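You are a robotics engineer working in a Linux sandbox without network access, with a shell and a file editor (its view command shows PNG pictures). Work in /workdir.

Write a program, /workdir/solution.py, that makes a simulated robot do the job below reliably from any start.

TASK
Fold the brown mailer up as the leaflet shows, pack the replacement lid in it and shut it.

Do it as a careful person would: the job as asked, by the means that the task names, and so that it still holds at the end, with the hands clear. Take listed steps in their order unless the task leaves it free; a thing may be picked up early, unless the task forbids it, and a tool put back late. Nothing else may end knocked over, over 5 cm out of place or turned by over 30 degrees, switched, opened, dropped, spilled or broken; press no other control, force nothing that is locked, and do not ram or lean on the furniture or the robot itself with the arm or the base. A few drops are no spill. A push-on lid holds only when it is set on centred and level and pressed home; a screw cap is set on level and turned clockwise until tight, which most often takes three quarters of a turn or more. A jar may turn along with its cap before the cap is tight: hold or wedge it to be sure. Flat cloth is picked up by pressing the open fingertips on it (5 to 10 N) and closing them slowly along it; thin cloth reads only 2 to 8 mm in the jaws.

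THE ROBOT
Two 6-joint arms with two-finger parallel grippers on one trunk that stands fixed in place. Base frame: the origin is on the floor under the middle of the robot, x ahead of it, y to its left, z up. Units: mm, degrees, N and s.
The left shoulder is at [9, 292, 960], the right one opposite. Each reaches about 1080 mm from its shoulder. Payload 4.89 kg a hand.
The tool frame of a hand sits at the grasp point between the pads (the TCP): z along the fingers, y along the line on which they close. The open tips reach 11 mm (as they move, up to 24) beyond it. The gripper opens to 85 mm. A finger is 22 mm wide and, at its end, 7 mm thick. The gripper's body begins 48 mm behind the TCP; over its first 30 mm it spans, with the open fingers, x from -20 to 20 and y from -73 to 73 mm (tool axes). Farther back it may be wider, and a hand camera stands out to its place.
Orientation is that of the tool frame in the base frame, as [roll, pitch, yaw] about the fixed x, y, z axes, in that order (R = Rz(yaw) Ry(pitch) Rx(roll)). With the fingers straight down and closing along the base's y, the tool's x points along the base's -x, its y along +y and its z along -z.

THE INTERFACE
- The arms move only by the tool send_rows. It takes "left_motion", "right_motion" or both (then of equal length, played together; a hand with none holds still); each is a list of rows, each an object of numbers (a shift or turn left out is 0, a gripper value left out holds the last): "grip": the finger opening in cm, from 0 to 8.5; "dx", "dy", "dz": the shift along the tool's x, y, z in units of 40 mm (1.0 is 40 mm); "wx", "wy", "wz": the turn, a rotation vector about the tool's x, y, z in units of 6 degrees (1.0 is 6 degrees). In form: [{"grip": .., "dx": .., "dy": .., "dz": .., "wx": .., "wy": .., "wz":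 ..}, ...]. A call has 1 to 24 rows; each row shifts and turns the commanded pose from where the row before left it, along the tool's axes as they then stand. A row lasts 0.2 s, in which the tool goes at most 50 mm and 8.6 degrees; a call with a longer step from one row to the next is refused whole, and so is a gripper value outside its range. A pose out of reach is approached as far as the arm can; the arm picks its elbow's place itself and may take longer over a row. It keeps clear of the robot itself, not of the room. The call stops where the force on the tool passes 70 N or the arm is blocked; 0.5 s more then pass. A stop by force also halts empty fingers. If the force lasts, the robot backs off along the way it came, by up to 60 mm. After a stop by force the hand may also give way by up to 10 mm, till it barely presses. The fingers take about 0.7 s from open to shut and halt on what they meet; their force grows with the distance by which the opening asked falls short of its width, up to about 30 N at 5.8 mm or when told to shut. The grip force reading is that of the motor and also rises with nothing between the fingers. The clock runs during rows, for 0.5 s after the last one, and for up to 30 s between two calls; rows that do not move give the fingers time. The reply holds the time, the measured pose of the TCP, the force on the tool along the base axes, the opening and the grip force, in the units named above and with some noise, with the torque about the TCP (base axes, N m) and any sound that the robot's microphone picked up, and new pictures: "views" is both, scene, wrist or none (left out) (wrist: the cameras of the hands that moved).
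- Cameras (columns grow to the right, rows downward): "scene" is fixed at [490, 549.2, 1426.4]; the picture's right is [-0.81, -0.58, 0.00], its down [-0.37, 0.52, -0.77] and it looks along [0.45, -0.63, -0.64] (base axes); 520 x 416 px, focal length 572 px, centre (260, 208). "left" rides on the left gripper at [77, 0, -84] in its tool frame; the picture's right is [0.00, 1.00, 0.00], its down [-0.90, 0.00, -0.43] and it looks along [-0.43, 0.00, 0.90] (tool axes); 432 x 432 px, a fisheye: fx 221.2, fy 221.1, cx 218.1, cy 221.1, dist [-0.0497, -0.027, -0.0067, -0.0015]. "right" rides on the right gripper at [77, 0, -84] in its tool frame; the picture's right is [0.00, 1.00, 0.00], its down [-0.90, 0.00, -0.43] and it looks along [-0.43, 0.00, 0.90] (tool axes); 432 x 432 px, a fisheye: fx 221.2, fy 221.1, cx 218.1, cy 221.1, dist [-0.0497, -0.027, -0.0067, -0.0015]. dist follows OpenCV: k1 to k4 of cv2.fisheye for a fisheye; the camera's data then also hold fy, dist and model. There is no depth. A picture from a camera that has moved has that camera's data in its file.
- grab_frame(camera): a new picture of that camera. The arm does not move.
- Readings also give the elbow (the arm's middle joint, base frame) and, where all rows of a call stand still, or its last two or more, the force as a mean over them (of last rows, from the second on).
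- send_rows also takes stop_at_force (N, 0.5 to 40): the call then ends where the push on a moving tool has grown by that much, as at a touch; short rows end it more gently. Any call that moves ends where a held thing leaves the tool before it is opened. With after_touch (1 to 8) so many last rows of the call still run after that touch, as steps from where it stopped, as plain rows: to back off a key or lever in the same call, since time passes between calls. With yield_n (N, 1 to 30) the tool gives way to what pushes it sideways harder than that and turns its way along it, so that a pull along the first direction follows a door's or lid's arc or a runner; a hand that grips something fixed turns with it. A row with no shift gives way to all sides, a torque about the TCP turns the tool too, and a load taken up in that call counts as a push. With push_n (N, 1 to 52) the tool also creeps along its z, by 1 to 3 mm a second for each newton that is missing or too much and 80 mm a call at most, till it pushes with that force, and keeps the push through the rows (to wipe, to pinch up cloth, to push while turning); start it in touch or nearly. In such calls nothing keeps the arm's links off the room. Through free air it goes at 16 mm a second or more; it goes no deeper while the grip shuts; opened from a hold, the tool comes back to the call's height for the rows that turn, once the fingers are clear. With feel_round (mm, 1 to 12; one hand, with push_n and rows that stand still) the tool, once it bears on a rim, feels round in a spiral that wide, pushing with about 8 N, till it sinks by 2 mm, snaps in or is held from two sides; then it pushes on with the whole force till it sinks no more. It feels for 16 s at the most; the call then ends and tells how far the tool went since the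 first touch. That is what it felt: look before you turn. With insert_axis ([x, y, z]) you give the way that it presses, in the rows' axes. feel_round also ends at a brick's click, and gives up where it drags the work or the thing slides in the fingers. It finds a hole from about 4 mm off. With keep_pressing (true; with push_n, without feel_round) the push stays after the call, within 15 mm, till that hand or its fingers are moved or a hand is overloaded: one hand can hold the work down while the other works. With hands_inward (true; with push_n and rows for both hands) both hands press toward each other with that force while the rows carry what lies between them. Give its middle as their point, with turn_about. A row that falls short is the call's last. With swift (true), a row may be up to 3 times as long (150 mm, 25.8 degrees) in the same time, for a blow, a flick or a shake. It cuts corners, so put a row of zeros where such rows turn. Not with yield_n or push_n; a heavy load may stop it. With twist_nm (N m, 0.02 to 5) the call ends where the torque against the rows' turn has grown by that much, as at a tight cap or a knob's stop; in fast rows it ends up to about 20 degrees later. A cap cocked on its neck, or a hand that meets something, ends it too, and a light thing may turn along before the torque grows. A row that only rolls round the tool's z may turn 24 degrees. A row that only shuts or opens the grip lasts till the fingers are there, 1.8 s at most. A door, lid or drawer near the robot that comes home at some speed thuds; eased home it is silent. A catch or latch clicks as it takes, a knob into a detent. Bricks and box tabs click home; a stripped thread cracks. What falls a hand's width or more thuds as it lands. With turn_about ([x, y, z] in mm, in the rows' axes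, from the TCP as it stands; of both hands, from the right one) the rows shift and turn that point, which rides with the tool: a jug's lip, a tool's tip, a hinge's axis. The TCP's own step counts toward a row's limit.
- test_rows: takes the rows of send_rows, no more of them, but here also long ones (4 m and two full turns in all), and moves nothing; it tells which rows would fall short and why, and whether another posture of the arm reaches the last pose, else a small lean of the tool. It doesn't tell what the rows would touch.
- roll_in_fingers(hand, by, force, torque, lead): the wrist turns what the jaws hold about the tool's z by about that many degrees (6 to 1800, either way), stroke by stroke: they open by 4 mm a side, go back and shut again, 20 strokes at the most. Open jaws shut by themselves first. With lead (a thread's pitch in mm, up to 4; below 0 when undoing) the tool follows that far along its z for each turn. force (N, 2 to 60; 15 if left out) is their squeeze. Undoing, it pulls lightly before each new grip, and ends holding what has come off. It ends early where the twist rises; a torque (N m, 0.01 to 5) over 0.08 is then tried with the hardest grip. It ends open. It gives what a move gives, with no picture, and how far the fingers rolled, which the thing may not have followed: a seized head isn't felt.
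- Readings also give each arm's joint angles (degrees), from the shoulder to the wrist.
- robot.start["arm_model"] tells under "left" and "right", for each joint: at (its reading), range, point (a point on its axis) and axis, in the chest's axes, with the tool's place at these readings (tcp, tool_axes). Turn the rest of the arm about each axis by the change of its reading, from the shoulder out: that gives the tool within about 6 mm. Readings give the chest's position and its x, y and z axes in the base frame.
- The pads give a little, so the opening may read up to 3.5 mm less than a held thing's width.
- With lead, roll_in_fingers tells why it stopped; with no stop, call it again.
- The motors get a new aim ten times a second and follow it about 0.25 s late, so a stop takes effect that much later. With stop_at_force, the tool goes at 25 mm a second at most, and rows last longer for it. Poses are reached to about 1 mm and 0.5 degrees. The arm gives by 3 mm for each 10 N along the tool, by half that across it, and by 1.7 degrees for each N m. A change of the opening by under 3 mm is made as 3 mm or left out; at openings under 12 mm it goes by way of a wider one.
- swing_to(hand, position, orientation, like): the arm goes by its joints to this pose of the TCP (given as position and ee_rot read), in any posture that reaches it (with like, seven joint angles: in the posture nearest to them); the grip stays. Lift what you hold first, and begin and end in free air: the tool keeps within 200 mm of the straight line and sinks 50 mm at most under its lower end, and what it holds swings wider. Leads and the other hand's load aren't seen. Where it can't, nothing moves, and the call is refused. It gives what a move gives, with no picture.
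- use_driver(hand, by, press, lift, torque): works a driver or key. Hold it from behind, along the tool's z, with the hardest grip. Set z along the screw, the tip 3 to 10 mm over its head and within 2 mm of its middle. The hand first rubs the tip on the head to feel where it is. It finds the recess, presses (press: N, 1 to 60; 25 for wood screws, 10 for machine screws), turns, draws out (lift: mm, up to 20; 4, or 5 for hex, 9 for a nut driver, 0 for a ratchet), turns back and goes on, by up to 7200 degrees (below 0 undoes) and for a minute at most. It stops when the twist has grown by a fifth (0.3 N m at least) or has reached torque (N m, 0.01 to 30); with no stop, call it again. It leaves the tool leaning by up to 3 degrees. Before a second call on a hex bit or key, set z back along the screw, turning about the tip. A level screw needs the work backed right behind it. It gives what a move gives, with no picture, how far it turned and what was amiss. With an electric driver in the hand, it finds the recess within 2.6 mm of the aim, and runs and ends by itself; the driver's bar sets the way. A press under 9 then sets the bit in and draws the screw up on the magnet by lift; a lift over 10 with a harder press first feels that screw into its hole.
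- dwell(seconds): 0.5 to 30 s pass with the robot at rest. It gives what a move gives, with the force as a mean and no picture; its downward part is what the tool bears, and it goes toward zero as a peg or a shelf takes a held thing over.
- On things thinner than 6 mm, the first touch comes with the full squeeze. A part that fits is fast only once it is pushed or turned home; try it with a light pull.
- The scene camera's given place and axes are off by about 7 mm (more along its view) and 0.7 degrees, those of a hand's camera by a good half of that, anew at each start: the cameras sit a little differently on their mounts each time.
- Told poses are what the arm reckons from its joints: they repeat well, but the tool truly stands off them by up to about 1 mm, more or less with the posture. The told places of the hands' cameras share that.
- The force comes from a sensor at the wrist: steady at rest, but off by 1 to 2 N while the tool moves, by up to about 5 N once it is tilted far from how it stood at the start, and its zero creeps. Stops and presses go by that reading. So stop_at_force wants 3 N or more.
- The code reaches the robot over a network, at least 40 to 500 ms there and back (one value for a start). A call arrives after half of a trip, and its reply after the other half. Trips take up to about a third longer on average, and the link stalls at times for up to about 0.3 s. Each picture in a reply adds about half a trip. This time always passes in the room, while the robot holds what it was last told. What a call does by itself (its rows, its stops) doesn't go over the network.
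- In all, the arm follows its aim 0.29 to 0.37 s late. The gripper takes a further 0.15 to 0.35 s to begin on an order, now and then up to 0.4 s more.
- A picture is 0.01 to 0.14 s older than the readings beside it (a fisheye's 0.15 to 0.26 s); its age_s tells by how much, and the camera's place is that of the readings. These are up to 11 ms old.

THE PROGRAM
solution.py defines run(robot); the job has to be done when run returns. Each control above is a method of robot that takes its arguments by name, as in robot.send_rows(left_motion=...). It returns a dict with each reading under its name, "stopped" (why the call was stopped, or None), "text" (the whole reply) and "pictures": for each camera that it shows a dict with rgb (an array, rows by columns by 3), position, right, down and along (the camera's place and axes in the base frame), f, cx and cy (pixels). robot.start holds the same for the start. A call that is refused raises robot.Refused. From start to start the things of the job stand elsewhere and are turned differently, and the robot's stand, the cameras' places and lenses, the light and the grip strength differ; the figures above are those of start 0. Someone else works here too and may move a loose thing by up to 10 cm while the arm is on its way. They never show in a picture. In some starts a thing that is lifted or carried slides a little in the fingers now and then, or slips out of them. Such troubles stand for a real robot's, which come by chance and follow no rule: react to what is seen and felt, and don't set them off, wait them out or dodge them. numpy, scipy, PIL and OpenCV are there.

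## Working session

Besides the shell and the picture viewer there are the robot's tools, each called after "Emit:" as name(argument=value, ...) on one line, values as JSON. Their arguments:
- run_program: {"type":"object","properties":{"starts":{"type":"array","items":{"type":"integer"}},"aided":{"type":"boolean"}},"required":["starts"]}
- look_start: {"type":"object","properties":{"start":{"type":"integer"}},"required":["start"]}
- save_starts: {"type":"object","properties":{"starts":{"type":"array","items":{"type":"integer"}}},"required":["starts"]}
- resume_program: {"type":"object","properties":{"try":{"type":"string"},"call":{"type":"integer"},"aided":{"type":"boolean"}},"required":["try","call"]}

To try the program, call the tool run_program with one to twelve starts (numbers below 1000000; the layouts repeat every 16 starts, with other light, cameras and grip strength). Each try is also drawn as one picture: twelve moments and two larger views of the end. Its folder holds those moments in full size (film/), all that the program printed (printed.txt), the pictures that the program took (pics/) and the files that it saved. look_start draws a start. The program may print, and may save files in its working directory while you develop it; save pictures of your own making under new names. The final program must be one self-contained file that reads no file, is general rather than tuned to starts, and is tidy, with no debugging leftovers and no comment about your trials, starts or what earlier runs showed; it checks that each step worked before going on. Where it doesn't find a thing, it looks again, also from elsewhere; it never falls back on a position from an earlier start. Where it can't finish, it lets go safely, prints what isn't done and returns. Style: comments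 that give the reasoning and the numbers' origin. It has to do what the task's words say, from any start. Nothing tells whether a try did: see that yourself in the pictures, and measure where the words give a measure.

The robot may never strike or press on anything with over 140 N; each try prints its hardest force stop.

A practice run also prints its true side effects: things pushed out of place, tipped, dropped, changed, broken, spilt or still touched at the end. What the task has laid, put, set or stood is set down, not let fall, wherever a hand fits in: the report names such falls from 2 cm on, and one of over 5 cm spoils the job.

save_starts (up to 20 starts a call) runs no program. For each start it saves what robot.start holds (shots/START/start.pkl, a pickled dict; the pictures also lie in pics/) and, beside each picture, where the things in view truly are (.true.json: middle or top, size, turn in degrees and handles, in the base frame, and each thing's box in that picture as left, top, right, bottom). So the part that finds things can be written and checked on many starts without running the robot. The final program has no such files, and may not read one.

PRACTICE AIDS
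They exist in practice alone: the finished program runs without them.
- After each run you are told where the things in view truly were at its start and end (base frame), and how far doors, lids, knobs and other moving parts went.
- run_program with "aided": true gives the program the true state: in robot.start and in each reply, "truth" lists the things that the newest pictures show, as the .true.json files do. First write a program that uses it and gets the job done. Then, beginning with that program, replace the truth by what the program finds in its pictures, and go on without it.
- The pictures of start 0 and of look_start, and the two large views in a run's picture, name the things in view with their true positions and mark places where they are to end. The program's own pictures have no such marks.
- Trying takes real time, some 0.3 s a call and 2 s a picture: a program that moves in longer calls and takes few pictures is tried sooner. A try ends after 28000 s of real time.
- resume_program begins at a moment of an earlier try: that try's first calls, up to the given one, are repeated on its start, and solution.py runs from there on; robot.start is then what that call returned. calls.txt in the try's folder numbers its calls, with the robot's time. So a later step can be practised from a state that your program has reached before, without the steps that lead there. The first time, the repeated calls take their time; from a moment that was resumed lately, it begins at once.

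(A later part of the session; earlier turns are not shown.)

```bash
cd /workdir && sed -n 330,700p my/solution_final.py
```

```text
            self.aim, self.opening, k = after[i + int(row.group(1)) - 1 if row else min(i + 24, len(rows)) - 1]
            if stopped or short:
                self.sync()
                if not stopped:  # a row that falls short ends its call; the arm goes on from where it has come to
                    return self.follow(way[k + 1:], mm, deg, carrying, **options)
                if 'left the tool' in stopped and not carrying:  # card that has only brushed the pads
                    return self.follow(way[k:], mm, deg, **options)
                return stopped
        return None

    def work(self, way, mm=8.0, deg=4.0):
        """Like follow, where a stop means that something is in the way."""
        stopped = self.follow(way, mm, deg)
        if stopped:
            raise Trouble(f'the {self.name} hand was stopped: {stopped}')

    def travel(self, *way):
        """Through free air to the last pose of way, with a check and a trim of where the hand has come to."""
        tip, axes = way[-1][:2]
        self.work([*way, (tip, axes)], 40, 8)
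        for _ in range(3):
            self.sync()
            off = np.linalg.norm(self.tip - tip)
            if off < 0.5:
                return
            self.work([(tip, axes)] * 2, 20, 4)
        self.sync()
        if np.linalg.norm(self.tip - tip) > 3:
            raise Trouble(f'the {self.name} hand cannot reach its place')

    def shift(self, by, mm=8.0):
        self.work([(self.tip + by, self.axes)], mm)

    def grip(self, opening):
        self.send([{'grip': opening / 10}] * 4)
        self.opening = opening
        return float(self.read('gripper_width'))

    def feel(self, by, force=3.0):
        """Creeps by that much at most; True if it touched something on the way."""
        return bool(self.follow([(self.tip + by, self.axes)], 2.0, stop_at_force=force))

    def bear(self, way, force, limit):
        """Steps along way until the resting hand pushes that much harder; False if limit mm did not get it there."""
        before, gone = self.force, 0.0
        while gone < limit:
            missing = force - (before - self.force) @ way
            if missing < 0.6:
                return True
            step = min(0.45 * missing, 3.0)  # the arm and fingers give by about 0.45 mm a newton
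            self.shift(step * way)
            gone += step
        return False

    def pressing_way(self):
        """The arm is stiffest along the tool: a leaning hand has to creep a little backward to push straight down."""
        return unit(-Z - 0.25 * self.axes[:, 2] * [1, 1, 0])

    def press(self, force):
        """Bears down with that force until this hand is moved again."""
        way = self.axes.T @ self.pressing_way()
        self.send([{}] * 5, push_n=force, keep_pressing=True, insert_axis=[float(v) for v in way])
        self.sync()


# ---------------------------------------------------------------- seeing

class View:
    """A picture, sorted into card, green table and the rest."""

    def __init__(self, name, picture, mount=np.zeros(6)):
        self.name, self.picture, self.mount = name, picture, mount
        self.rgb = picture['rgb'].astype(np.float32)
        R, G, B = cv2.GaussianBlur(self.rgb, (0, 0), 0.6).transpose(2, 0, 1) + 1
        # Colours are taken relative to the table's, which cancels the camera's gain and cast.  A warm or cold cast
        # trades red for blue, so the table is picked out by how far green stands above their mean (by 12 to 22 %).
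        vivid = G - (R + B) / 2
        table = (vivid > 0.07 * G) & (G > 1.02 * R) & (G > 70)
        if table.sum() > 2000:  # the wall is greenish too, but a third as vivid
            table &= vivid > 0.55 * np.percentile(vivid[table], 97)
        R0, G0, B0 = (np.median(c[table]) for c in (R, G, B)) if table.sum() > 1000 else (125, 160, 133)
        r, g, b, vivid = R / R0, G / G0, B / B0, vivid / (G0 - (R0 + B0) / 2)
        glare = (R > 205) & (R > G * (0.7 + 0.3 * R0 / G0))  # overexposed card or plastic: green has caught up with red
        self.card = ((r > 1.3 * g) & (b < 0.69 * r) & (R > 35) | glare).astype(np.float32)
        self.green = ((r < 1.17 * g) & (b < 1.2 * g) & (g > 0.5) & (vivid > 0.4) & ~glare).astype(np.float32)
        self.solid_green = cv2.morphologyEx(self.green, cv2.MORPH_OPEN, np.ones((7, 7)))  # without specks of grain
        pale = ((r > 1.17 * g) & (b > 0.7 * r) & (g > 0.75) | glare & (B > 0.82 * R)).astype(np.float32)
        self.pale = cv2.morphologyEx(pale, cv2.MORPH_OPEN, np.ones((3, 3)))  # without the seam where card meets green
        self.dark = (g < 0.5).astype(np.float32)

    def camera(self, change=0.0):
        """Its place and axes; mount is the shift and turn by which it sits otherwise than told."""
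        axes = np.column_stack([self.picture[k] for k in ('right', 'down', 'along')])
        mount = self.mount + change
        return self.picture['position'] + axes @ mount[:3], axes @ Rotation.from_rotvec(mount[3:], degrees=True).as_matrix()

    def pixels(self, points, change=0.0):
        (eye, axes), p = self.camera(change), self.picture
        x, y, z = np.moveaxis((points - eye) @ axes, -1, 0)
        aside = np.hypot(x, y) + 1e-9
        angle = np.arctan2(aside, z)
        if p.get('model') == 'fisheye':
            scale, seen = angle * np.polyval([*p['dist'][::-1], 1], angle ** 2) / aside, angle < 1.0
        else:
            scale, seen = 1 / np.maximum(z, 1e-9), z > 0
        uv = np.stack([p['cx'] + p['f'] * x * scale, p['cy'] + p.get('fy', p['f']) * y * scale], -1) - 0.5
        return np.where(seen[..., None], uv, -1e3)

    @staticmethod
    def at(image, uv):
        """The image's values at a two-dimensional array of pixels; 0 outside."""
        return cv2.remap(image, uv.astype(np.float32), None, cv2.INTER_LINEAR)

    def edges(self, uv, normal, reach, inside, outside):
        """How far along each normal the nearest change from inside to outside lies; nan where none is in reach."""
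        t = np.arange(-reach - 3, reach + 3.1, 0.5)
        line = uv[:, None] + t[:, None] * normal[:, None]
        a, b = self.at(inside, line), self.at(outside, line)
        n = len(t) - 12
        score = sum(a[:, k:k + n] + b[:, 12 - k:12 - k + n] for k in range(6)) / 12
        best = (score - 0.12 * np.abs(t[6:-6]) / reach).argmax(1)
        # The edge is where the colour has come halfway, which the area under its course tells to a fraction of a pixel.
        rows = np.arange(len(uv))
        colours = self.at(self.rgb, line)[rows[:, None], best[:, None] + np.arange(1, 12)]
        step = colours[:, :1] - colours[:, -1:]
        course = np.clip(((colours - colours[:, -1:]) * step).sum(-1) / ((step ** 2).sum(-1) + 1), 0, 1)
        return np.where(score[rows, best] > 0.75, t[best + 1] + 0.5 * course.sum(1) - 0.25, np.nan)


def _edge_samples(outline):
    """Points 7 mm apart round a panel, and the outline's direction there."""
    corners, points, ways = np.array([[*p, 0] for p in outline], float), [], []
    for a, b in zip(corners, np.roll(corners, -1, 0)):
        n = max(1, round(np.linalg.norm(b - a) / 7))
        points += list(a + np.outer((np.arange(n) + 0.5) / n, b - a))
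        ways += [unit(b - a)] * n
    return np.array(points), np.array(ways)


EDGE_SAMPLES = {name: _edge_samples(panel[3]) for name, panel in PANELS.items()}


def hits_card(eye, points, folds):
    """Whether the lines of sight from eye through these points, both in the box frame, meet a panel."""
    hit = np.zeros(len(points), bool)
    for name, panel in PANELS.items():
        Q, t = placed(name, folds)
        start, way = (eye - t) @ Q, (points - eye) @ Q
        for face in (0, CARD):
            hit |= depth_in(panel[3], (start + way * (face - start[2]) / (way[:, 2:] + 1e-9))[:, :2]) > 0
    return hit


def silhouette(view, box, folds):
    """The mailer's outline in a view: {panel: its points on the flat blank}, and the points 4 mm outside of them."""
    eye, rim, beside = box.into(view.camera()[0]), [], []
    for name, (points, ways) in EDGE_SAMPLES.items():
        Q, t = placed(name, folds)
        out = np.cross(points - (eye - t) @ Q, ways)
        out *= (np.sign((out * (points - points.mean(0))).sum(1)) / np.linalg.norm(out, axis=1))[:, None]
        rim.append(points + CARD * (out[:, 2:] > 0) * Z)
        beside.append((rim[-1] + 4 * out) @ Q.T + t)
    beside = np.vstack(beside)
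    free = ~hits_card(eye, beside, folds)
    parts = np.split(free, np.cumsum([len(r) for r in rim]))
    return {name: r[part] for name, r, part in zip(PANELS, rim, parts)}, beside[free]


def folded(rim, folds):
    return np.vstack([on_panel(name, folds, *points.T) for name, points in rim.items()])


class Fit:
    """The mailer's pose and fold angles that best explain its outline in some views.

    doubts holds, for each fold that is to be measured, by how many degrees it may be off.  With calibrate, the
    camera's mount is measured too, which takes views from different heights and turns of the hand.
    """

    def __init__(self, views, box, folds=(), doubts=(), reach=14, calibrate=False):
        folds, doubts, n = dict(folds), dict(doubts), len(views)
        # Unknowns and their spreads: pose, mount, folds; for each view the arm's own error and the edges' bloom.
        spread = np.concatenate([[50, 50, 20], vec(2.5, 2.5, 6, 0.25, 0.25, 0.25) if calibrate else [1e-3] * 6,
                                 list(doubts.values()), np.tile([0.4, 0.4, 0.4, 0.6], n)])

        def state(x):
            return box.moved(*x[:3]), {**folds, **{k: folds.get(k, 0) + v for k, v in zip(doubts, x[9:])}}

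        def pixels(x, i, points):
            own = x[len(x) - 4 * (n - i):][:3]
            return views[i].pixels(state(x)[0].out(points), x[3:9] + np.append(own, [0, 0, 0]))

        x = np.zeros(len(spread))
        for reach in np.maximum(reach * vec(1, 1, 0.6, 0.35, 0, 0), 3):
            found = []
            for i, view in enumerate(views):
                rim, beside = silhouette(view, *state(x))
                uv = pixels(x, i, folded(rim, state(x)[1]))
                normal = pixels(x, i, beside) - uv
                normal /= np.linalg.norm(normal, axis=1, keepdims=True) + 1e-9
                off = view.edges(uv, normal, round(reach), view.card, 1 - view.card)
                found.append((rim, normal, uv + off[:, None] * normal))

            def misses(x):
                return np.concatenate([((pixels(x, i, folded(rim, state(x)[1])) - edge) * normal).sum(1)
                                       + x[len(x) - 4 * (n - i) + 3] for i, (rim, normal, edge) in enumerate(found)])

            miss = misses(x)
            seen = np.isfinite(miss)
            slope = np.column_stack([misses(x + 1e-3 * e * spread)[seen] - miss[seen] for e in np.eye(len(x))]) * 1e3
            step = np.zeros(len(x))
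            for _ in range(8):  # least squares, in which far-off points count less and less
                weight = 1 / (1 + ((miss[seen] + slope @ step) / (reach / 4)) ** 2) / (reach / 3) ** 2
                step = -np.linalg.solve(slope.T @ (weight[:, None] * slope) + np.eye(len(x)),
                                        slope.T @ (weight * miss[seen]) + x / spread)
            x = x + step * spread
        (self.box, self.folds), self.mount = state(x), views[0].mount + x[3:9]
        # The share of the outline that was found where it should be.
        self.match = np.mean(np.abs(np.nan_to_num(misses(x), nan=99)) < 1.5)


def search_box(views, box, folds):
    """The pose within 130 mm and 40 degrees of box that has card 8 mm inside the outline and none 8 mm outside.

    Also gives the share of the outline that this explains over and above box itself.
    """
    poses, score = np.mgrid[-130:131:10, -130:131:10, -40:41:5].reshape(3, -1).T, 0
    for view in views:
        rim, beside = silhouette(view, box, folds)
        rim = folded(rim, folds)
        for sign in (1, -1):
            points = np.tile((rim - 2 * sign * (beside - rim))[::2], (len(poses), 1, 1))
            points[..., :2] = carried(poses[:, None], points)
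            score += sign * view.at(view.card, view.pixels(box.out(points))).mean(1)
    return box.moved(*poses[score.argmax()]), (score.max() - score[len(score) // 2]) / len(views)


def plan_grid(middle, half, step, height):
    """Points of a level square above the table, as rows along y by columns along x."""
    line = np.arange(-half, half + 1, step)
    return np.stack(np.broadcast_arrays(middle[0] + line, middle[1] + line[:, None], TABLE + height), -1)


def on_plan(views, grid, mask):
    """The most that any view's mask(view) shows at the grid's points."""
    return np.max([view.at(mask(view), view.pixels(grid)) for view in views], 0)


def search(own, ground, depth, size, grid, yaw_step):
    """Where a shape lies on a plan of its own colour and the ground's: (frame, score), 2 for a perfect match.

    depth(xy) tells how far points lie inside the shape.  What hides it counts neither for it nor against it.
    """
    own = own * (1 - ground)
    step, best = grid[0, 1, 0] - grid[0, 0, 0], (None, -np.inf)
    patch = plan_grid((0, 0), np.ceil(1.3 * size / step) * step, step, 0)[..., :2]
    for yaw in np.arange(-180.0, 180, yaw_step):
        deep = depth(carried(vec(0, 0, -yaw), patch))
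        # The ring round the shape counts less next to it, where height and bloom widen the shape.
        inside, ring = (m / m.sum() for m in (deep > -0.5, np.clip(-deep - 1, 0, 12) * (deep > -0.08 * size - 14)))
        score = sum(cv2.filter2D(plan, -1, weights, borderType=cv2.BORDER_CONSTANT)
                    for plan, weights in ((own - 2 * ground, inside), (ground - 2 * own, ring)))
        at = np.unravel_index(score.argmax(), score.shape)
        if score[at] > best[1]:
            best = Frame(*grid[at][:2], yaw), score[at]
    return best


def depth_in_item(xy):
    """The replacement lid from above: a disc, and a lever 14 mm wide that sticks out along -x."""
    lever = depth_in([(0, -7), (0, 7), (-46, 7), (-46, -7)], xy)
    return np.maximum(ITEM_WIDTH / 2 - np.linalg.norm(xy, axis=-1), lever)


def search_blank(views, middle, half):
    grid = plan_grid(middle, half, 6, CARD)
    card, ground = on_plan(views, grid, lambda v: v.card), on_plan(views, grid, lambda v: v.green)
    return search(card, ground, depth_in_blank, FLAP_END, grid, 5)


def search_item(view, middle, half, step, box, folds, possible=lambda points: True):
    """Overexposed card is as pale as the lid, so it is also searched for with the box's outline taken as ground."""
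    grid = plan_grid(middle, half, step, 14)
    pale, ground = on_plan([view], grid, lambda v: v.pale), on_plan([view], grid, lambda v: v.green + v.card * (1 - v.pale))
    on_box = np.zeros(pale.shape)
    on_box[pale > 0] = hits_card(box.into(view.camera()[0]), box.into(grid[pale > 0]), folds)
    return max((search(pale * possible(grid), behind, depth_in_item, 50, grid, 10 * step)
                for behind in (ground, np.maximum(ground, on_box))), key=lambda found: found[1])


def table_end(views, bench, side):
    """How far the table is seen to go on to that side of the bench."""
    grid = np.mgrid[0:1201:5, 0:251:10, 0:1].T[0]
    seen = (on_plan(views, bench.out(grid * [side, 1, 1]), lambda v: v.solid_green) > 0.5).sum(0) >= 8
    return grid[0, seen, 0].max(initial=300)


def clutter_map(views, box, bench):
    """A function that tells how far bench points lie from what stands at the back of the table, such as the leaflet."""
    step, half = 6, 900
    grid = plan_grid((0, 0), half, step, -TABLE)
    taken = on_plan(views, bench.out(grid), lambda v: 1 - v.green - v.dark) - on_plan(views, bench.out(grid), lambda v: v.green)
    taken = (taken > 0.5) & (grid[..., 1] > FLAP_END + 50) & (depth_in_blank(box.into(bench.out(grid))[..., :2]) < -8)
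    taken = cv2.morphologyEx(np.uint8(taken), cv2.MORPH_OPEN, np.ones((3, 3)))
    gap = step * (cv2.distanceTransform(1 - taken, cv2.DIST_L2, 5) - cv2.distanceTransform(taken, cv2.DIST_L2, 5))
    return lambda xy: gap[tuple(np.clip(np.rint((xy.T[::-1] + half) / step), 0, len(gap) - 1).astype(int))].T


def item_in_box(view, box):
    """The largest share of a disc of the lid's size inside the box that is whiter than the card there."""
    uv = view.pixels(box.out(np.mgrid[-84:85:2, -50:51:2, 22:23].T[0]))
    white = view.at(view.rgb[..., 2] / (view.rgb[..., 0] + 1), uv)
    white = view.at(view.pale, uv) * (white > np.median(white) + 0.12)
    disc = np.linalg.norm(np.mgrid[-24:25:2, -24:25:2], axis=0) <= 24
    return cv2.filter2D(white, -1, disc / disc.sum())[12:-12, 12:-12].max()


def table_edge(views, thing):
    """The straight edge between green and floor that parts the robot from a thing on the table, or None.

    It is given as a frame whose y points into the table.
    """
    grid, points = plan_grid(thing, 520, 4, 0), []
    for view in views:
        uv = view.pixels(grid)
        green, dark = (np.uint8(view.at(mask, uv) > 0.5) for mask in (view.solid_green, view.dark))
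        rim = green - cv2.erode(green, np.ones((3, 3)))
        points.append(grid[rim & cv2.dilate(dark, np.ones((13, 13))) > 0][:, :2])  # the table's brown band may lie between
    points, best = np.vstack(points), (50, None)
    for yaw in np.arange(-180, 180, 0.5):
        inward = heading(yaw + 90)
        if inward @ thing[:2] > 150:
            count, depths = np.histogram(points @ inward, np.arange(100, inward @ thing[:2], 4))
            count = count[:-1] + count[1:]
            if count.max() > best[0]:
                best = count.max(), Frame(*depths[count.argmax() + 1] * inward, yaw)
    if best[1] is None:
        return None
    edge = best[1].moved(best[1].into(thing)[0])
    along, misses = np.arange(-400.0, 401, 5), []
    for view in views:
        uv = view.pixels(edge.out(np.outer(along, X)))
        normal = view.pixels(edge.out(np.outer(along, X) - Y)) - uv
        scale = np.linalg.norm(normal, axis=1) + 1e-9
        misses.append(-view.edges(uv, normal / scale[:, None], 8, view.green, 1 - view.green) / scale)
    along, misses = np.tile(along, len(views)), np.concatenate(misses)
    seen = np.isfinite(misses)
    if seen.sum() < 25:
        return None
    shift, slope = least_squares(lambda v: v[0] + v[1] * along[seen] - misses[seen], [0, 0], loss='soft_l1').x
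    return edge.moved(0, shift, np.degrees(slope))


# ---------------------------------------------------------------- the job

BENCH_DEPTH = 35.0  # the base's middle lies this far behind the table's edge, so that 22 mm of the side walls overhang
SHUTTING_DEPTH = 70.0  # for packing and shutting the box is slid this much further in, well onto the table
ITEM_WIDTH = 59.0
ITEM_LEAN = 17.0  # a hand that holds the replacement lid leans, so as to pass under the flap


class Job:
    def __init__(self, robot):
        self.robot, self.readings, self.box = robot, dict(robot.start), Frame()
        self.hands = {-1: Hand(self, 'left'), 1: Hand(self, 'right')}
        self.m = -1  # the side of the arm that is nearer to the work
        self.bench = self.item = self.gap_to_clutter = None
        self.item_lifted = self.item_felt_in = False  # how far the packing has come
        self.table_end = np.inf  # from the bench, on the far arm's side
        self.aims, self.folds, self.views, self.clicks, self.to_do = {}, {}, [], 0, []
        self.mounts = {camera: np.zeros(6) for camera in ('scene', 'left', 'right')}
```

```bash
cd /workdir && sed -n 700,1030p my/solution_final.py
```

```text
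        self.mounts = {camera: np.zeros(6) for camera in ('scene', 'left', 'right')}

    def note(self, reply):
        self.clicks += sum(line.count('click') for line in reply.get('text', '').splitlines() if line.startswith('heard'))
        self.readings.update(reply)
        return reply

    @property
    def near(self):
        return self.hands[self.m]

    @property
    def far(self):
        return self.hands[-self.m]

    def arm_base(self, s):
        """The place of the arm's first, upright axis."""
        return vec(*self.robot.start['arm_model'][self.hands[s].name]['point'][0][:2], TABLE)

    def reach(self, s, point):
        return np.linalg.norm(np.asarray(point)[..., :2] - self.arm_base(s)[:2], axis=-1)

    def nearest_arm(self, point):
        return min(self.hands, key=lambda s: self.reach(s, point))

    def toward_arm(self, s, point):
        return unit((self.box.into(self.arm_base(s)) - point) * [1, 1, 0])

    def room(self, s, x):
        """How much nearer hand s may go from that bench x to the table's end, where a wall may stand.

        The gripper is 75 mm to either side; the far arm's forearm runs 180 mm further out than its hand.
        """
        return self.table_end + self.m * x - (80 if s == self.m else 190)

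    def rest(self, s):
        """Takes a hand up and out of the other's way."""
        base = self.arm_base(s)
        way = turn(Z, -35 * s) @ unit(self.bench.origin - base) if s == self.m else turn(Z, 10 * s) @ self.bench.axes[:, 1]
        place = self.box.into(base + 510 * way)
        self.hands[s].travel((place + 280 * Z, leaning(0, Y, self.toward_arm(s, place))))

    # ------------------------------------------------------------ looking

    def view(self, camera):
        picture = self.note(self.robot.grab_frame(camera=camera))['pictures'][camera]
        error = self.far.error if camera == self.far.name else 0
        return View(camera, {**picture, 'position': picture['position'] - error}, self.mounts[camera])

    def look(self, s, eye, target, side):
        """A picture from eye; the tool points along the line of sight, which keeps the fingers off the target."""
        hand, z = self.hands[s], unit(target - eye)
        x = unit(side - z * (side @ z))
        hand.work([(eye - 77 * x + (84 + tip_length(0)) * z, np.column_stack([x, np.cross(z, x), z]), 0)], 40, 8)
        self.note(self.robot.dwell(seconds=1))  # a picture is up to 0.26 s older than its camera's place
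        hand.sync()
        return self.view(hand.name)

    def look_down(self, s, point, height=350, turned=0):
        """From straight above a point, or as near to that as the arm gets with ease."""
        toward, far = self.toward_arm(s, point), self.reach(s, self.box.out(point))
        eye, side = vec(*point[:2], height) + toward * (far - np.clip(far, 360, 900 - 0.38 * height)), turn(Z, turned) @ toward
        lacking = max(-self.room(s, self.bench.into(self.box.out(eye - 77 * side))[0]), 0)
        eye += lacking * self.m * self.bench.axes[:, 0] @ self.box.axes
        return self.look(s, eye, eye - Z, side)

    def look_at_box(self, from_behind):
        """Slanting pictures from above the box's left and right; only from behind does a lid that is just ajar show."""
        views = [self.look(self.m, vec(x * self.m, 0, 372), vec(0, 10, 60), -Y) for x in (-130, 170)]
        if from_behind:
            views.append(self.look(self.m, vec(self.m * 40, 160, 235), vec(self.m * 40, 90, 0), self.m * X))
        return views

    def survey(self):
        """Finds the blank and the table's edge, and shares out the arms' roles."""
        views = [View(*named) for named in self.robot.start['pictures'].items()]
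        for rise, turned in ((100, 0), (0, 60), (0, -120), (0, 60)):
            box, score = search_blank(views, (500, 0), 1100)
            edge = table_edge(views, box.out([*MIDDLE, 0])) if score > 0.8 else None
            if edge:
                break
            for hand in self.hands.values():
                hand.travel((hand.tip + rise * Z, turn(Z, turned) @ hand.axes))
            views = [self.view(camera) for camera in self.mounts]
        else:
            raise Trouble('the blank was not found on the table')
        self.box = box
        self.m = 1 if edge.into(self.arm_base(1) - self.arm_base(-1) + edge.origin)[1] > 100 else -1
        self.choose_bench(edge)
        self.rest(-self.m)
        views = [self.look_down(self.m, vec(*MIDDLE, 0), *how) for how in ((400, 0), (300, -80), (260, 80))]
        fit = Fit(views, search_blank(views[-1:], self.box.origin, 400)[0], calibrate=True)
        if fit.match > 0.6:
            self.mounts[self.near.name] = fit.mount
        self.find_flat_blank()
        views = [View(view.name, view.picture, self.mounts[view.name]) for view in views]
        self.gap_to_clutter = clutter_map(views, self.box, self.bench)
        self.table_end = table_end(views, self.bench, -self.m)

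    def match_arms(self):
        """Each arm reckons its place 1 to 3 mm wrong; the far one learns the difference from its own view of the blank."""
        self.find_box({})
        s, target = -self.m, vec(0, 20, 0)
        toward = self.toward_arm(s, target)
        aside = toward * np.clip(self.reach(s, self.box.origin) - 740, 0, 200)
        fit = Fit([self.look(s, target + aside + height * Z, target, turn(Z, turned) @ toward)
                   for height, turned in ((330, 0), (300, -70), (260, 70))], self.box, calibrate=True)
        if fit.match > 0.6 and np.linalg.norm(fit.box.origin - self.box.origin) < 7:
            self.far.error, self.mounts[self.far.name] = fit.box.origin - self.box.origin, fit.mount
            self.far.sync()
        self.rest(s)

    def find_box(self, aims):
        """Measures the box's pose and folds; True if these have come to aims, {fold: (angle, tolerance)}."""
        known = {**self.aims, **aims}
        doubts = {name: tolerance / 2 for name, (_, tolerance) in known.items()}
        # The step may have worked in part, or not at all.
        guesses = [{name: share * angle + (1 - share) * self.aims.get(name, [0])[0] for name, (angle, _) in known.items()}
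                   for share in ((1, 0.65, 0.3, 0) if aims else (1,))]
        for enough in (0.75, 0.7, 0.6):
            self.views = self.look_at_box(from_behind=known.get('lid', [0])[0] > 80)
            fits = [Fit(self.views, self.box, folds, doubts) for folds in guesses]
            fit = max(fits, key=lambda f: f.match + 0.05 * (f is fits[0]))  # a real failure shows by 0.07 or more
            if fit.match > enough:
                self.box, self.folds = fit.box, fit.folds
                self.rest(self.m)
                return all(abs(fit.folds[name] - angle) < tolerance for name, (angle, tolerance) in aims.items())
            fits = [Fit(self.views, search_box(self.views, self.box, folds)[0], folds, doubts) for folds in guesses[::3]]
            self.box = max(fits + [fit], key=lambda f: f.match).box
        raise Trouble('the box is not seen as it should be')

    def box_in_place(self, s):
        """A last look from the hand that is about to touch the box, as someone may have moved it meanwhile."""
        gain = search_box([self.view(self.hands[s].name)], self.box, self.folds)[1]
        return gain < 0.2

    def confirm_box(self, s):
        if not self.box_in_place(s):
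            raise Trouble('the box has been moved')

    def item_in_place(self, s):
        """The same for the replacement lid; from so near, its height blurs its place by up to 20 mm."""
        def off(points):
            return np.linalg.norm(points - self.item.origin, axis=-1)

        item, score = search_item(self.view(self.hands[s].name), self.item.origin, 110, 2, self.box, self.folds,
                                  lambda points: off(points) < 70)
        return score > 1 and off(item.origin) < 30

    def choose_bench(self, edge):
        """The working place: at the table's edge, well between the arms, some 530 mm from the nearer one's axis."""
        (x, y, _), far = edge.into(self.arm_base(self.m)), edge.into(self.arm_base(-self.m))
        aside = np.clip(np.sqrt(max(530 ** 2 - (BENCH_DEPTH - y) ** 2, 0)), 175, abs(far[0] - x) - 175)
        self.bench = edge.moved(x - self.m * aside, BENCH_DEPTH)

    def find_flat_blank(self):
        """Measures the blank and, in the same picture, the table's edge."""
        for height, turned in ((350, 0), (350, 0), (420, 60), (420, -60)):
            view = self.look_down(self.m, vec(*MIDDLE, 0), height, turned)
            fit = Fit([view], search_blank([view], self.box.origin, 400)[0])
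            if fit.match > 0.7:
                self.box = fit.box
                edge = table_edge([view], self.box.out([*MIDDLE, 0]))
                if edge and abs(wrap(edge.yaw - self.bench.yaw)) < 3:
                    self.choose_bench(edge)
                return
            box, score = search_blank([view, self.view('scene')], (500, 0), 1100)
            if score > 0.8:
                self.box = box
        raise Trouble('the blank was lost from sight')

    def find_item(self):
        """Looks for the replacement lid all along the table; gives the arm that has measured it from close by, or None."""
        def possible(points):
            x, y, _ = np.moveaxis(self.bench.into(points), -1, 0)
            on_table = (y > -BENCH_DEPTH - 10) & (-self.m * x < self.table_end + 30)
            walled_in = (depth_in(PANELS['base'][3], self.box.into(points)[..., :2]) > 0) & ('back' in self.aims)
            return on_table & ~walled_in & np.all([np.linalg.norm(points - decoy, axis=-1) > 50 for decoy in decoys], 0)

        views = [self.view(camera) for camera in self.mounts]
        for x, turned in ((-200, 0), (250, 0), (-550, 60), (0, 60), (None, None)):
            decoys = []
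            while len(decoys) < 3:
                self.item, score = max((search_item(view, self.box.origin, 900, 4, self.box, self.folds, possible)
                                        for view in views), key=lambda found: found[1])
                if score < 1.1:
                    break
                s = self.nearest_arm(self.item.origin)
                if self.measure_item(s):
                    return s
                self.rest(s)
                decoys.append(self.item.origin)
            if x is not None:
                point = self.box.into(self.bench.out([self.m * max(x, -self.table_end), 120, 0]))
                s = self.nearest_arm(self.box.out(point))
                self.rest(-s)
                views = [self.look_down(s, point, 420, turned)]
                self.rest(s)
                views.append(self.view('scene'))
        return None

    def measure_item(self, s):
        """True if two close pictures agree on the lid's place; the fingers stay on the bench's side of it."""
        point, found = self.box.into(self.item.origin), []
        self.rest(-s)
        for turned in (80 * np.sign(self.bench.into(self.item.origin)[0]), 0):
            view = self.look_down(s, point, 340, turned)
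            item, score = search_item(view, self.item.origin, 200, 2, self.box, self.folds)
            if score < 1.3:
                return False
            found.append(item)
        self.item = item.moved(*item.into(found[0].origin)[:2] / 2)
        return np.linalg.norm(found[0].origin - item.origin) < 20

    # ------------------------------------------------------------ bringing the blank to the table's edge

    def box_on_bench(self):
        return vec(*self.bench.into(self.box.origin)[:2], wrap(self.box.yaw - self.bench.yaw))

    def place_blank(self):
        """Pushes the blank by its edges until it lies at the bench frame."""
        bases = {s: self.bench.into(self.arm_base(s))[:2] for s in self.hands}
        item, slack, useless = self.bench.into(self.item.origin)[:2], 1.0, np.zeros(len(PUSHES), bool)
        for _ in range(22):
            pose = self.box_on_bench()
            if abs(pose[0]) < 14 and abs(pose[1]) + 2.4 * abs(pose[2]) < 5.5:
                return
            # The blank keeps its distance from other things, or at least comes no nearer to them.
            item_room = min(65.0, gap_to_blank(pose, item) - 3)
            clutter_room = min(25.0, self.gap_to_clutter(carried(pose, RIM)).min())

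            def fingers(start):
                return carried(start, PUSH_POINTS), carried(chained(start, PUSH_STEPS[:, 1]), PUSH_POINTS)

            def reaches(s, start):
                ends = np.array(fingers(start))
                far = np.linalg.norm(ends - bases[s], axis=-1)
                return ((far > 340) & (far < 900) & (self.room(s, ends[..., 0]) > 0)).all(0)

            def allowed(start):
                poses, (first, last) = chained(start, PUSH_STEPS), fingers(start)
                fine = self.gap_to_clutter(carried(poses[..., None, :], RIM)).min(-1) >= clutter_room
                fine &= carried(poses, MIDDLE)[..., 1] > 60 - BENCH_DEPTH  # well short of tipping off the table
                fine &= gap_to_blank(poses, item) > item_room
                # A fingertip that works below the table top must not meet the table's edge.
                on_or_off = (first[:, 1] > 15 - BENCH_DEPTH) | (np.maximum(first, last)[:, 1] < -30 - BENCH_DEPTH)
                free = (np.linalg.norm(first - item, axis=-1) > 80) & (self.gap_to_clutter(first) > 50)
                return fine.all(-1) & on_or_off & free & ~useless & (reaches(1, start) | reaches(-1, start))

            i = plan_push(pose, allowed)
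            if i is None:
                break
            (edge, skew, length), before = PUSHES[i], self.box
            if reaches(self.m, pose)[i]:
                self.push_blank(self.m, edge, skew, length + slack)
            else:
                self.rest(self.m)
                self.push_blank(-self.m, edge, skew, length + slack)
                self.rest(-self.m)
            self.box = self.box.moved(*PUSH_STEPS[i, 1])
            self.find_flat_blank()
            gone = (before.into(self.box.out([*edge[:2], 0]))[:2] - edge[:2]) @ heading(edge[2])
            if length < 10:  # what a short push fell short by is added to the next
                slack = np.clip(slack + 0.6 * (length - gone), 0, 5)
            else:  # an edge at which a push came to nothing is left alone until another has moved the blank
                useless = (useless | (PUSH_POINTS == edge[:2]).all(1)) & (gone < 0.3 * length)
        raise Trouble('the blank could not be slid to the edge of the table')

    def push_blank(self, s, edge, skew, length):
        hand, point, inward = self.hands[s], vec(*edge[:2], 0.4), vec(*heading(edge[2]), 0)
        if self.bench.into(self.box.out(point))[1] < -BENCH_DEPTH:
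            point[2] = -7  # overhanging card droops
        # One of the shut fingers' four flat sides faces the edge: the one that leaves the camera toward the arm.
        k = max(range(4), key=lambda k: turn(Z, 90 * k) @ inward @ self.toward_arm(s, point))
        R = leaning(0, Y, turn(Z, 90 * k) @ inward)
        tip = point - inward * (6.5 if k % 2 else 11)
        start = tip - 9 * inward
        hand.travel((start + 110 * Z, R, 0), (start + 48 * Z, R))
        if hand.feel(-48 * Z, 3) and hand.true_tip[2] > start[2] + 1.4:
            hand.shift(110 * Z, 30)  # it has come down on the blank, which is not where it was
            return
        way = [(tip, R)]
        for n in steps(0, length, 12)[1:]:
            step = slide(edge, skew, n)
            way.append((np.append(carried(step, tip), tip[2]), turn(Z, step[2]) @ R))
        hand.work(way, 8, 3)
        end, R = way[-1]
        clear = end - 5 * turn(Z, step[2]) @ inward
        hand.work([(clear, R), (clear + 110 * Z, R)], 30)

    # ------------------------------------------------------------ the replacement lid

    def clearance(self, s, tip, R):
        """How far the open hand and its wrist stay from the table's end, the box and full stretch, on their way to a pose."""
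        across = turn(Z, -10 * s) @ np.cross(self.toward_arm(s, tip), Z)
        bend = tip - 255 * R[:, 2] - 100 * unit(np.cross(R[:, 2], across))  # the wrist's links are 100 and 127 mm long
        balls = np.vstack([tip + BALLS[:, :3] @ R.T, bend - np.outer([0, 64, 127], s * across)])
        gaps = [self.table_end + self.m * self.bench.into(self.box.out(balls))[:, 0]]
        if 'back' in self.aims:  # the tray, and the upright lid with its wings
            gaps += [np.linalg.norm(balls - np.clip(balls, low, high), axis=1)
                     for low, high in (((-96, -60, 0), (96, 60, 61)), ((-84, 5, 0), (84, 80, 200)))]
        stretch = self.reach(s, self.box.out(balls[-1]))  # upper arm and forearm are 817 mm long
        return min(np.min(np.subtract(gaps, [*BALLS[:, 3], 45, 45, 45])), 790 - stretch)

    def take_item(self, s, ways, room):
        """Takes the lid by its round wall; gives the middle of its outline in the tool's axes, or None.

        The hand leans toward the first of ways that the lever does not block and that leaves so much room, or the most.
        """
        hand, middle = self.hands[s], self.box.into(self.item.origin)
        lever = turn(Z, self.item.yaw - self.box.yaw) @ -X
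        way = max((w for w in ways if abs(w @ lever) > 0.6),  # it blocks 74 degrees of them
                  key=lambda w: min(self.clearance(s, middle, leaning(ITEM_LEAN, w, w)), room))
        R = leaning(ITEM_LEAN, way, way)
        tip = middle + 6.2 * Z - 2.4 * way  # the tips' lower corners stay 3 mm off the table
        hand.travel((vec(*tip[:2], 220), R, 85), (tip + 45 * Z, R))
        if self.item_in_place(s) and (not hand.feel(-45 * Z, 4) or hand.true_tip[2] < tip[2] + 3):
            hand.work([(tip, R, ITEM_WIDTH - 7)] * 6)
            if self.holds_item(s):
                return R.T @ (middle + 5 * lever - tip)
        self.release_item(s)
        return None

    def holds_item(self, s):
        return abs(self.hands[s].read('gripper_width') - ITEM_WIDTH + 1) < 3.5

    def release_item(self, s, opening=85, away=140 * Z):
        """Opens, and draws the hand back until it is higher than the box's upright lid."""
        hand = self.hands[s]
        hand.work([(hand.tip, hand.axes, opening)] * 4)
        hand.sync()
```

```bash
cd /workdir && sed -n 1030,1340p my/solution_final.py
```

```text
        hand.sync()
        hand.shift(-90 * hand.axes[:, 2], 25)
        hand.shift(away, 25)

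    def carry_item(self, s, way, *release):
        """Carries the lid along way, which ends just above its place, and sets it down; False if it slipped out."""
        hand = self.hands[s]
        stopped = hand.follow(way, 15, 5, carrying=True)
        if self.holds_item(s):
            hand.feel(-(hand.tip[2] + 2) * Z, 3)
        set_down = not stopped and self.holds_item(s)
        self.release_item(s, *release)
        return set_down

    def park_item(self):
        """Sets the lid aside where need be; True if it had to.

        It has to be off the bench.  Once the blank is there, it also has to be on the side of the arm that is to pack it,
        and out of the way of the hands, which come low as far as 310 mm to the sides and 200 mm to the back.
        """
        for tries in range(5):
            s = self.find_item()
            if s is None:
                raise Trouble('the replacement lid was not found')
            hand, item, blank = self.hands[s], self.bench.into(self.item.origin)[:2], self.box_on_bench()[0]
            clear = depth_in_blank(item) < 0 and gap_to_blank(np.zeros(3), item) > 100
            if clear and (abs(blank) > 50 or s * item[0] > 350 or s * item[0] > 0 and item[1] > 230):
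                self.rest(s)
                return tries > 0
            ahead = self.toward_arm(s, self.box.into(self.item.origin))
            held = self.take_item(s, [turn(Z, self.m * a) @ ahead for a in (0, -15, 15, -30, 30, 45, -45, -60)], 8 + 8 * tries)
            if held is not None:
                place = (-np.sign(blank) * 218, 283, 0) if abs(blank) > 50 else (s * 310, 255, 0)
                tip = self.box.into(self.bench.out(place)) - hand.axes @ held
                self.carry_item(s, [(p + 14 * Z, hand.axes) for p in (hand.tip, tip)])
            self.rest(s)
            self.find_flat_blank()
        raise Trouble('the replacement lid could not be set aside')

    # ------------------------------------------------------------ folding

    def hold_base(self, s, x, y, R, force=32):
        """Sets the shut fingers on the base panel and keeps it pressed to the table."""
        hand = self.hands[s]
        tip = vec(x, y, CARD - (finger_points(0) @ R.T)[:, 2].min())
        hand.travel((tip + 8 * Z - 110 * R[:, 2], R, 0))
        self.confirm_box(s)
        hand.travel((tip + 8 * Z, R))
        if not hand.feel(-16 * Z, 4):
            raise Trouble('the base panel was not felt')
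        hand.press(force)

    def let_go_base(self, s):
        hand = self.hands[s]
        hand.shift(-22 * hand.pressing_way(), 5)
        hand.sync()
        hand.shift(-110 * hand.axes[:, 2], 30)
        self.rest(s)

    def sweep(self, s, name, way, back_to):
        """Folds a panel along the poses of way, holds it while the crease sets and eases it back."""
        hand = self.hands[s]
        if hand.follow(way, stop_at_force=9):  # a crease alone resists with 3 N at most
            raise Trouble(f'the {name} jammed')
        self.note(self.robot.dwell(seconds=9))
        if np.linalg.norm(hand.true_tip - way[-1][0]) > 10:
            raise Trouble(f'the {name} was not folded all the way')
        hand.work(way[:back_to:-1], 15)

    def overfold(self, s, name, R, x, y, first, last):
        """Folds the front or back wall far past upright, so that it springs back to upright.

        From 135 degrees on the ears bear on the side walls and have to be bent back.  That takes some 20 N,
        under which the arm gives, so the last part goes by the measured pose.
        """
        hand, angles = self.hands[s], steps(first, last, 6)
        way = [(pushing(name, {name: a}, R, x, y), R) for a in angles]
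        hand.work(way)
        down = placed(name, {name: last})[0] @ Z
        for _ in range(6):
            missing = min((way[-1][0] - hand.true_tip) @ down, 0.4 * (30 + hand.force @ down))
            hand.work([(hand.tip + 0.7 * missing * down, R)] * 8, 3)
        return [pose for pose, a in zip(way, angles) if a > 72][::-1]

    def pinch_flap(self, x):
        """Gets the flap, which lies flat on the table, upright between the fingers; False if it slipped away."""
        hand, R = self.near, leaning(7, Y, self.m * X)  # at 7 degrees the inner finger clears the card
        crease, outward = vec(x, FLAP_Y, 0), R[:, 1] * np.sign(R[1, 1])

        def arc(start, angle, rise):
            """The flap's edge sticks to the pad, so the hand has to go round the crease with it."""
            arm = vec(0, FLAP_END - FLAP_Y, 0) if rise else start + hand.opening / 2 * outward - crease
            arm = turn(X, rise) @ arm
            hand.work([(start + turn(X, a) @ arm - arm, R) for a in steps(0, angle, 5)], 2)

        # First the very tip, riding on the table, lifts the edge and leaves the flap ajar.
        start = vec(x, FLAP_END + 7, 8) - 15 * outward
        hand.travel((start + 100 * Z, R, 30), (start, R))
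        if not hand.feel(-14 * Z, 4):
            raise Trouble('the table was not felt')
        hand.shift(-0.3 * Z)
        if hand.bear(-Y, 9, 22):
            arc(hand.tip, 55, 0)
            self.note(self.robot.dwell(seconds=3))
        # Then the middle of the pad takes it further, and shutting the fingers sets it upright.
        start = vec(x, FLAP_END + 8, 4) - 28 * outward
        hand.travel((vec(x, FLAP_END - 18, 52), R), (start + 55 * Z, R, 56), (start, R))
        if hand.bear(-Y, 3.5, 24):
            arc(hand.tip, 38, 20)
            tip = crease + R[:, 2] / R[2, 2] * (hand.tip[2] - 3)
            hand.work([(tip, R, 30)] * 3 + [(tip, R, 0)] * 5)
            if hand.read('gripper_width') > 1.5:
                return True
        hand.work([(hand.tip + 60 * Z, R, 30)], 10)
        return False

    def pull_up_back(self):
        """Swings the pinched flap over the back crease with a light pull, which keeps the lid in line."""
        hand, hinge = self.near, vec(self.near.tip[0], BACK_Y, CARD / 2)
        held = (hand.tip[2] - CARD / 2) / -hand.axes[2, 2]
        radius, rest = hand.tip[1] + held * hand.axes[1, 2] - BACK_Y, hand.force * [0, 0, 1]

        def pose(angle):
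            R = leaning(7 - angle / 8, Y, self.m * X)
            return hinge + radius * turn(X, angle) @ Y - held * R[:, 2], R

        for angle in range(0, 120, 15):
            pull = (rest - hand.force) @ turn(X, angle) @ Y
            radius += np.clip(0.5 * (3.5 - pull), -4, 1.2)
            hand.work([pose(angle + a) for a in (5, 10, 15)], 10)
        self.note(self.robot.dwell(seconds=7))
        hand.work([pose(a) for a in steps(115, 80, 10)], 15)
        hand.grip(40)
        hand.sync()
        hand.shift(45 * Z, 20)

    def raise_back(self):
        m, hand = self.m, self.near
        way = unit(self.toward_arm(-m, 0 * Z) - Y)
        self.hold_base(-m, -m * 15, -5, leaning(55, way, way))
        if self.folds.get('back', 0) < 45:
            if not any(self.pinch_flap(x) for x in (0, 25, -25, 0)):
                raise Trouble('the flap could not be lifted off the table')
            self.pull_up_back()
        R = leaning(32, Y, m * X)
        hand.travel((vec(m * 60, 150, 265), leaning(0, Y, m * X), 0), (vec(m * 60, 235, 200), leaning(5, Y, m * X)),
                    (vec(m * 20, 215, 60), leaning(18, Y, m * X)), (vec(m * 20, 120, 35), R))
        back = self.overfold(m, 'back', R, m * 20, BACK_Y + 45, 60, 153)
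        hand.work(back + [(vec(m * 20, 100, 50), R)], 15)
        hand.travel((vec(m * 60, 140, 60), R), (vec(m * 220, 130, 200), leaning(10, Y, m * X)))
        self.rest(m)
        self.let_go_base(-m)

    def raise_front(self):
        m, hand = self.m, self.far
        self.hold_base(m, m * 45, 24, leaning(30, vec(m, -0.6, 0), -Y))
        R, x, y = leaning(45, -Y, -Y), -m * 40, FRONT_Y - 45
        first = pushing('front', {}, R, x, y)
        hand.travel((first + vec(0, -45, 60), R, 0), (first + vec(0, -45, -3), R), (first + vec(0, 0, -3), R))
        back = self.overfold(-m, 'front', R, x, y, 0, 149)
        hand.work(back + [(back[-1][0] - 60 * R[:, 2], R)], 15)
        self.rest(-m)
        self.let_go_base(m)

    def worker(self, side):
        """The hand that can lean out over that side: its own, unless that arm is at full stretch already."""
        return side if self.bench.into(self.arm_base(side))[1] > -700 else -side

    def steady_base(self, s, x):
        """Hand s holds the base down, from over the front wall."""
        self.hold_base(s, x, 27, leaning(42, -Y, -Y))

    def square_wall(self, s, name, R, x, y):
        """Folding the ears leaves their wall leaning out; pushes it back until the ears stand on the base."""
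        hand = self.hands[s]
        start, end = (pushing(name, {name: angle}, R, x, y) for angle in (62, 104))
        hand.travel((start, R))
        if not hand.feel(end - start, 5.5):  # the crease alone, with the sensor's noise, comes to 3.5 N
            raise Trouble(f'the {name} wall was not felt')
        hand.work([(start, R)], 6)

    def fold_ears(self, side, last):
        s = self.worker(side)
        hand, mirror = self.hands[s], vec(side, 1, 1)

        def axes(lean, toward, camera=-100):
            return leaning(lean, mirror * [*heading(toward), 0], mirror * [*heading(camera), 0])

        def pose(x, y, z, *tilt):
            return vec(x, y, z) * mirror, axes(*tilt)

        def on_ear(wall, angle, *tilt):
            """The push starts low and far out: higher up it would tilt the wall in, and dig the ear into the side panel."""
            name, R = (f'{wall} ear', side), axes(*tilt)
            x, y = np.interp(angle, [45, 90], [131, 127]), np.interp(angle, [45, 90], [71, 78])
            folds = {wall: np.interp(angle, [90, 150], [89, 81]), name: angle}  # past 90 degrees it leans the wall out
            return pushing(name, folds, R, side * x, y if wall == 'back' else -y), R

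        waiting = pose(160, -20, 270, 20, 0, -80)
        hand.travel((*waiting, 0))
        self.steady_base(-s, -side * (38 if side == self.m else 70))  # the far side's ears come first
        tilt = 15 if s == side == self.m else 28, 10, -63  # the near arm is folded up tightly on its own side
        hand.travel(pose(150, -60, 130, *tilt), pose(152, -95, 70, *tilt), pose(140, -106, 30, *tilt),
                    pose(118, -106, 20, *tilt))
        self.sweep(s, 'front ear', [on_ear('front', a, *tilt) for a in steps(-32, 154, 8)], 13)
        if last:
            hand.travel(pose(118, -45, 85, *tilt), pose(85, -90, 80, *tilt))
            self.square_wall(s, 'front', axes(*tilt), side * 74, FRONT_Y - 44)
            hand.travel(pose(85, -90, 85, *tilt))
        # The hand's lean swings round with the back ear, and its narrow side faces the wing above it.
        camera = (0, -62) if s == side else (-170, -102)
        hand.travel(pose(140, -30, 100, 25, 0, -90), pose(168, 30, 90, 28, 0, camera[0]),
                    pose(160, 75, 50, 32, 10, camera[0]), pose(146, 104, 28, 36, 25, camera[0]),
                    pose(120, 104, 22, 42, 32, camera[0]))
        marks = -20, 10, 45, 85, 150
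        self.sweep(s, 'back ear', [on_ear('back', a, np.interp(a, [45, 100], [42, 30]),
                                          np.interp(a, marks, [30, 18, -4, -25, -32]), np.interp(a, [50, 130], camera))
                                   for a in steps(-32, 154, 8)], 13)
        hand.work([pose(135, 15, 60, 30, -5, camera[1]), pose(150, -10, 120, 22, 0, -90)], 15)
        if last:
            around = [pose(215, 20, 130, 10, 0, -60), pose(215, 170, 110, 12, 60, -10), pose(150, 195, 50, 22, 85, 0),
                      pose(45, 165, 32, 28, 90, 0), pose(40, 112, 30, 42, 90, 0)]
            hand.travel(*around)
            self.square_wall(s, 'back', around[-1][1], side * 40, BACK_Y + 35)
            hand.travel(*around[::-1])
        hand.travel(waiting)
        self.let_go_base(-s)
        self.rest(s)
        self.check_ears(side)

    def check_ears(self, side):
        """From above, an ear is card on card; from low down in front, one that still sticks out shows against the table."""
        view = self.look(-self.m, vec(side * 80, -260, 85), vec(side * 80, -175, 0), -Y)
        self.rest(-self.m)
        x, y = np.mgrid[134:141:2, 91:96:2].reshape(2, -1)  # just inside the upper, outer corner of an ear that is half in
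        for name, way in (('front ear', -1), ('back ear', 1)):
            corner = on_panel((name, side), {**self.folds, (name, side): 45}, side * x, way * y)
            covered = view.at(view.card * (1 - view.pale), view.pixels(self.box.out([corner]))).mean()
            if covered > 0.6:
                raise Trouble(f'a {name} still sticks out')

    def raise_side(self, side):
        """Lifts an outer side wall by its front edge, where that overhangs the table."""
        way = vec(-0.3 * side, -1, 0) if side == self.m else -Y  # keeps the near wrist off its own shoulder
        hand, name, R = self.hands[side], ('outer', side), leaning(36, way, -Y)
        first = pushing(name, {}, R, side * 135, -57)
        waiting = first + vec(0, -10, 130), leaning(25, way, -Y)
        hand.travel((*waiting, 0))
        self.steady_base(-side, -side * 36)
        hand.travel((first + vec(0, -22, 30), R), (first + vec(0, -18, -3), R), (first - 3 * Z, R))
        self.sweep(side, 'side wall', [(pushing(name, {name: a}, R, side * 135, -57), R) for a in steps(0, 90, 6)], 5)
        hand.shift(-25 * Y, 15)
        hand.travel(waiting)
        self.let_go_base(-side)
        self.rest(side)

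    def grip_wall(self, s, side):
        """Hand s takes a finished side wall from above; the shutting jaws also draw the box square."""
        hand, R = self.hands[s], leaning(30, -Y, -Y)
        tip = vec(side * 90, 8, 36)
        hand.travel((tip - 130 * R[:, 2], R, 40))
        self.confirm_box(s)
        hand.travel((tip, R))
        hand.work([(tip, R, 0)] * 2)
        if not 6 < hand.read('gripper_width') < 13:
            raise Trouble('the side wall is not between the fingers')

    def let_go_wall(self, s):
        hand = self.hands[s]
        hand.work([(hand.tip, hand.axes, 40)])
        hand.sync()
        hand.shift(-130 * hand.axes[:, 2], 30)
        self.rest(s)

    def roll_side(self, side, second):
        """Rolls the inner wall over the ears and latches its tabs in the base."""
        s = self.worker(side)
        hand, mirror = self.hands[s], vec(side, 1, 1)

        def pad(at, x, z, lean, width):
            """The inner (at = -1) or outer (at = 1) pad's tip at x, z."""
            across = vec(np.cos(np.radians(lean)), 0, -np.sin(np.radians(lean)))
            return (vec(x, 0, z) - at * width / 2 * across) * mirror, leaning(lean, side * X, -Y), width

        def roll_over():
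            """The inner finger gets under the slanting, straight wall, stands it up and lays its upper half level."""
            hand.travel(pad(-1, 222, 150, 10, 46), pad(-1, 222, 45, 10, 46))
            hand.work([pad(-1, *p, 46) for p in ((180, 48, 12), (160, 75, 16), (140, 92, 22), (122, 100, 26), (101, 101, 30))])
            hand.work([pad(-1, x, z, 30, 46) for x, z in ((85, 101), (70, 95), (60, 82), (56, 66))], 5)

        def catch_again():
            """A wall that has sprung back is a hook: the outer pad stands it up under the inner finger."""
            hand.travel(pad(1, 185, 130, 20, 70), pad(1, 165, 25, 40, 70))
            hand.work([pad(1, 112, 25, 40, 70), pad(1, 101, 33, 38, 66), pad(1, 95.5, 40, 32, 52)], 5)

        waiting = pad(-1, 150, 270, 12, 46)
        hand.travel(waiting)
        if second:
            self.grip_wall(-s, -side)
        else:
            self.steady_base(-s, -side * 38)
        for entry in (roll_over, catch_again, catch_again):
            self.clicks = 0
            entry()
            for z, lean, width in ((32, 25, 46), (24, 20, 42), (16, 13, 37), (12, 6, 32)):
                hand.work([pad(1, 95.5, z + 3, lean, width)] * 2 + [pad(1, 95.5, z, lean, width)], 3, 2)
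            # The tabs now meet the base.  Pinched right behind them they slide on, and prise the top strip up.
            for z in np.arange(12, 19, 0.7):
                width = float(hand.read('gripper_width'))
                if width < 12:
                    break
```

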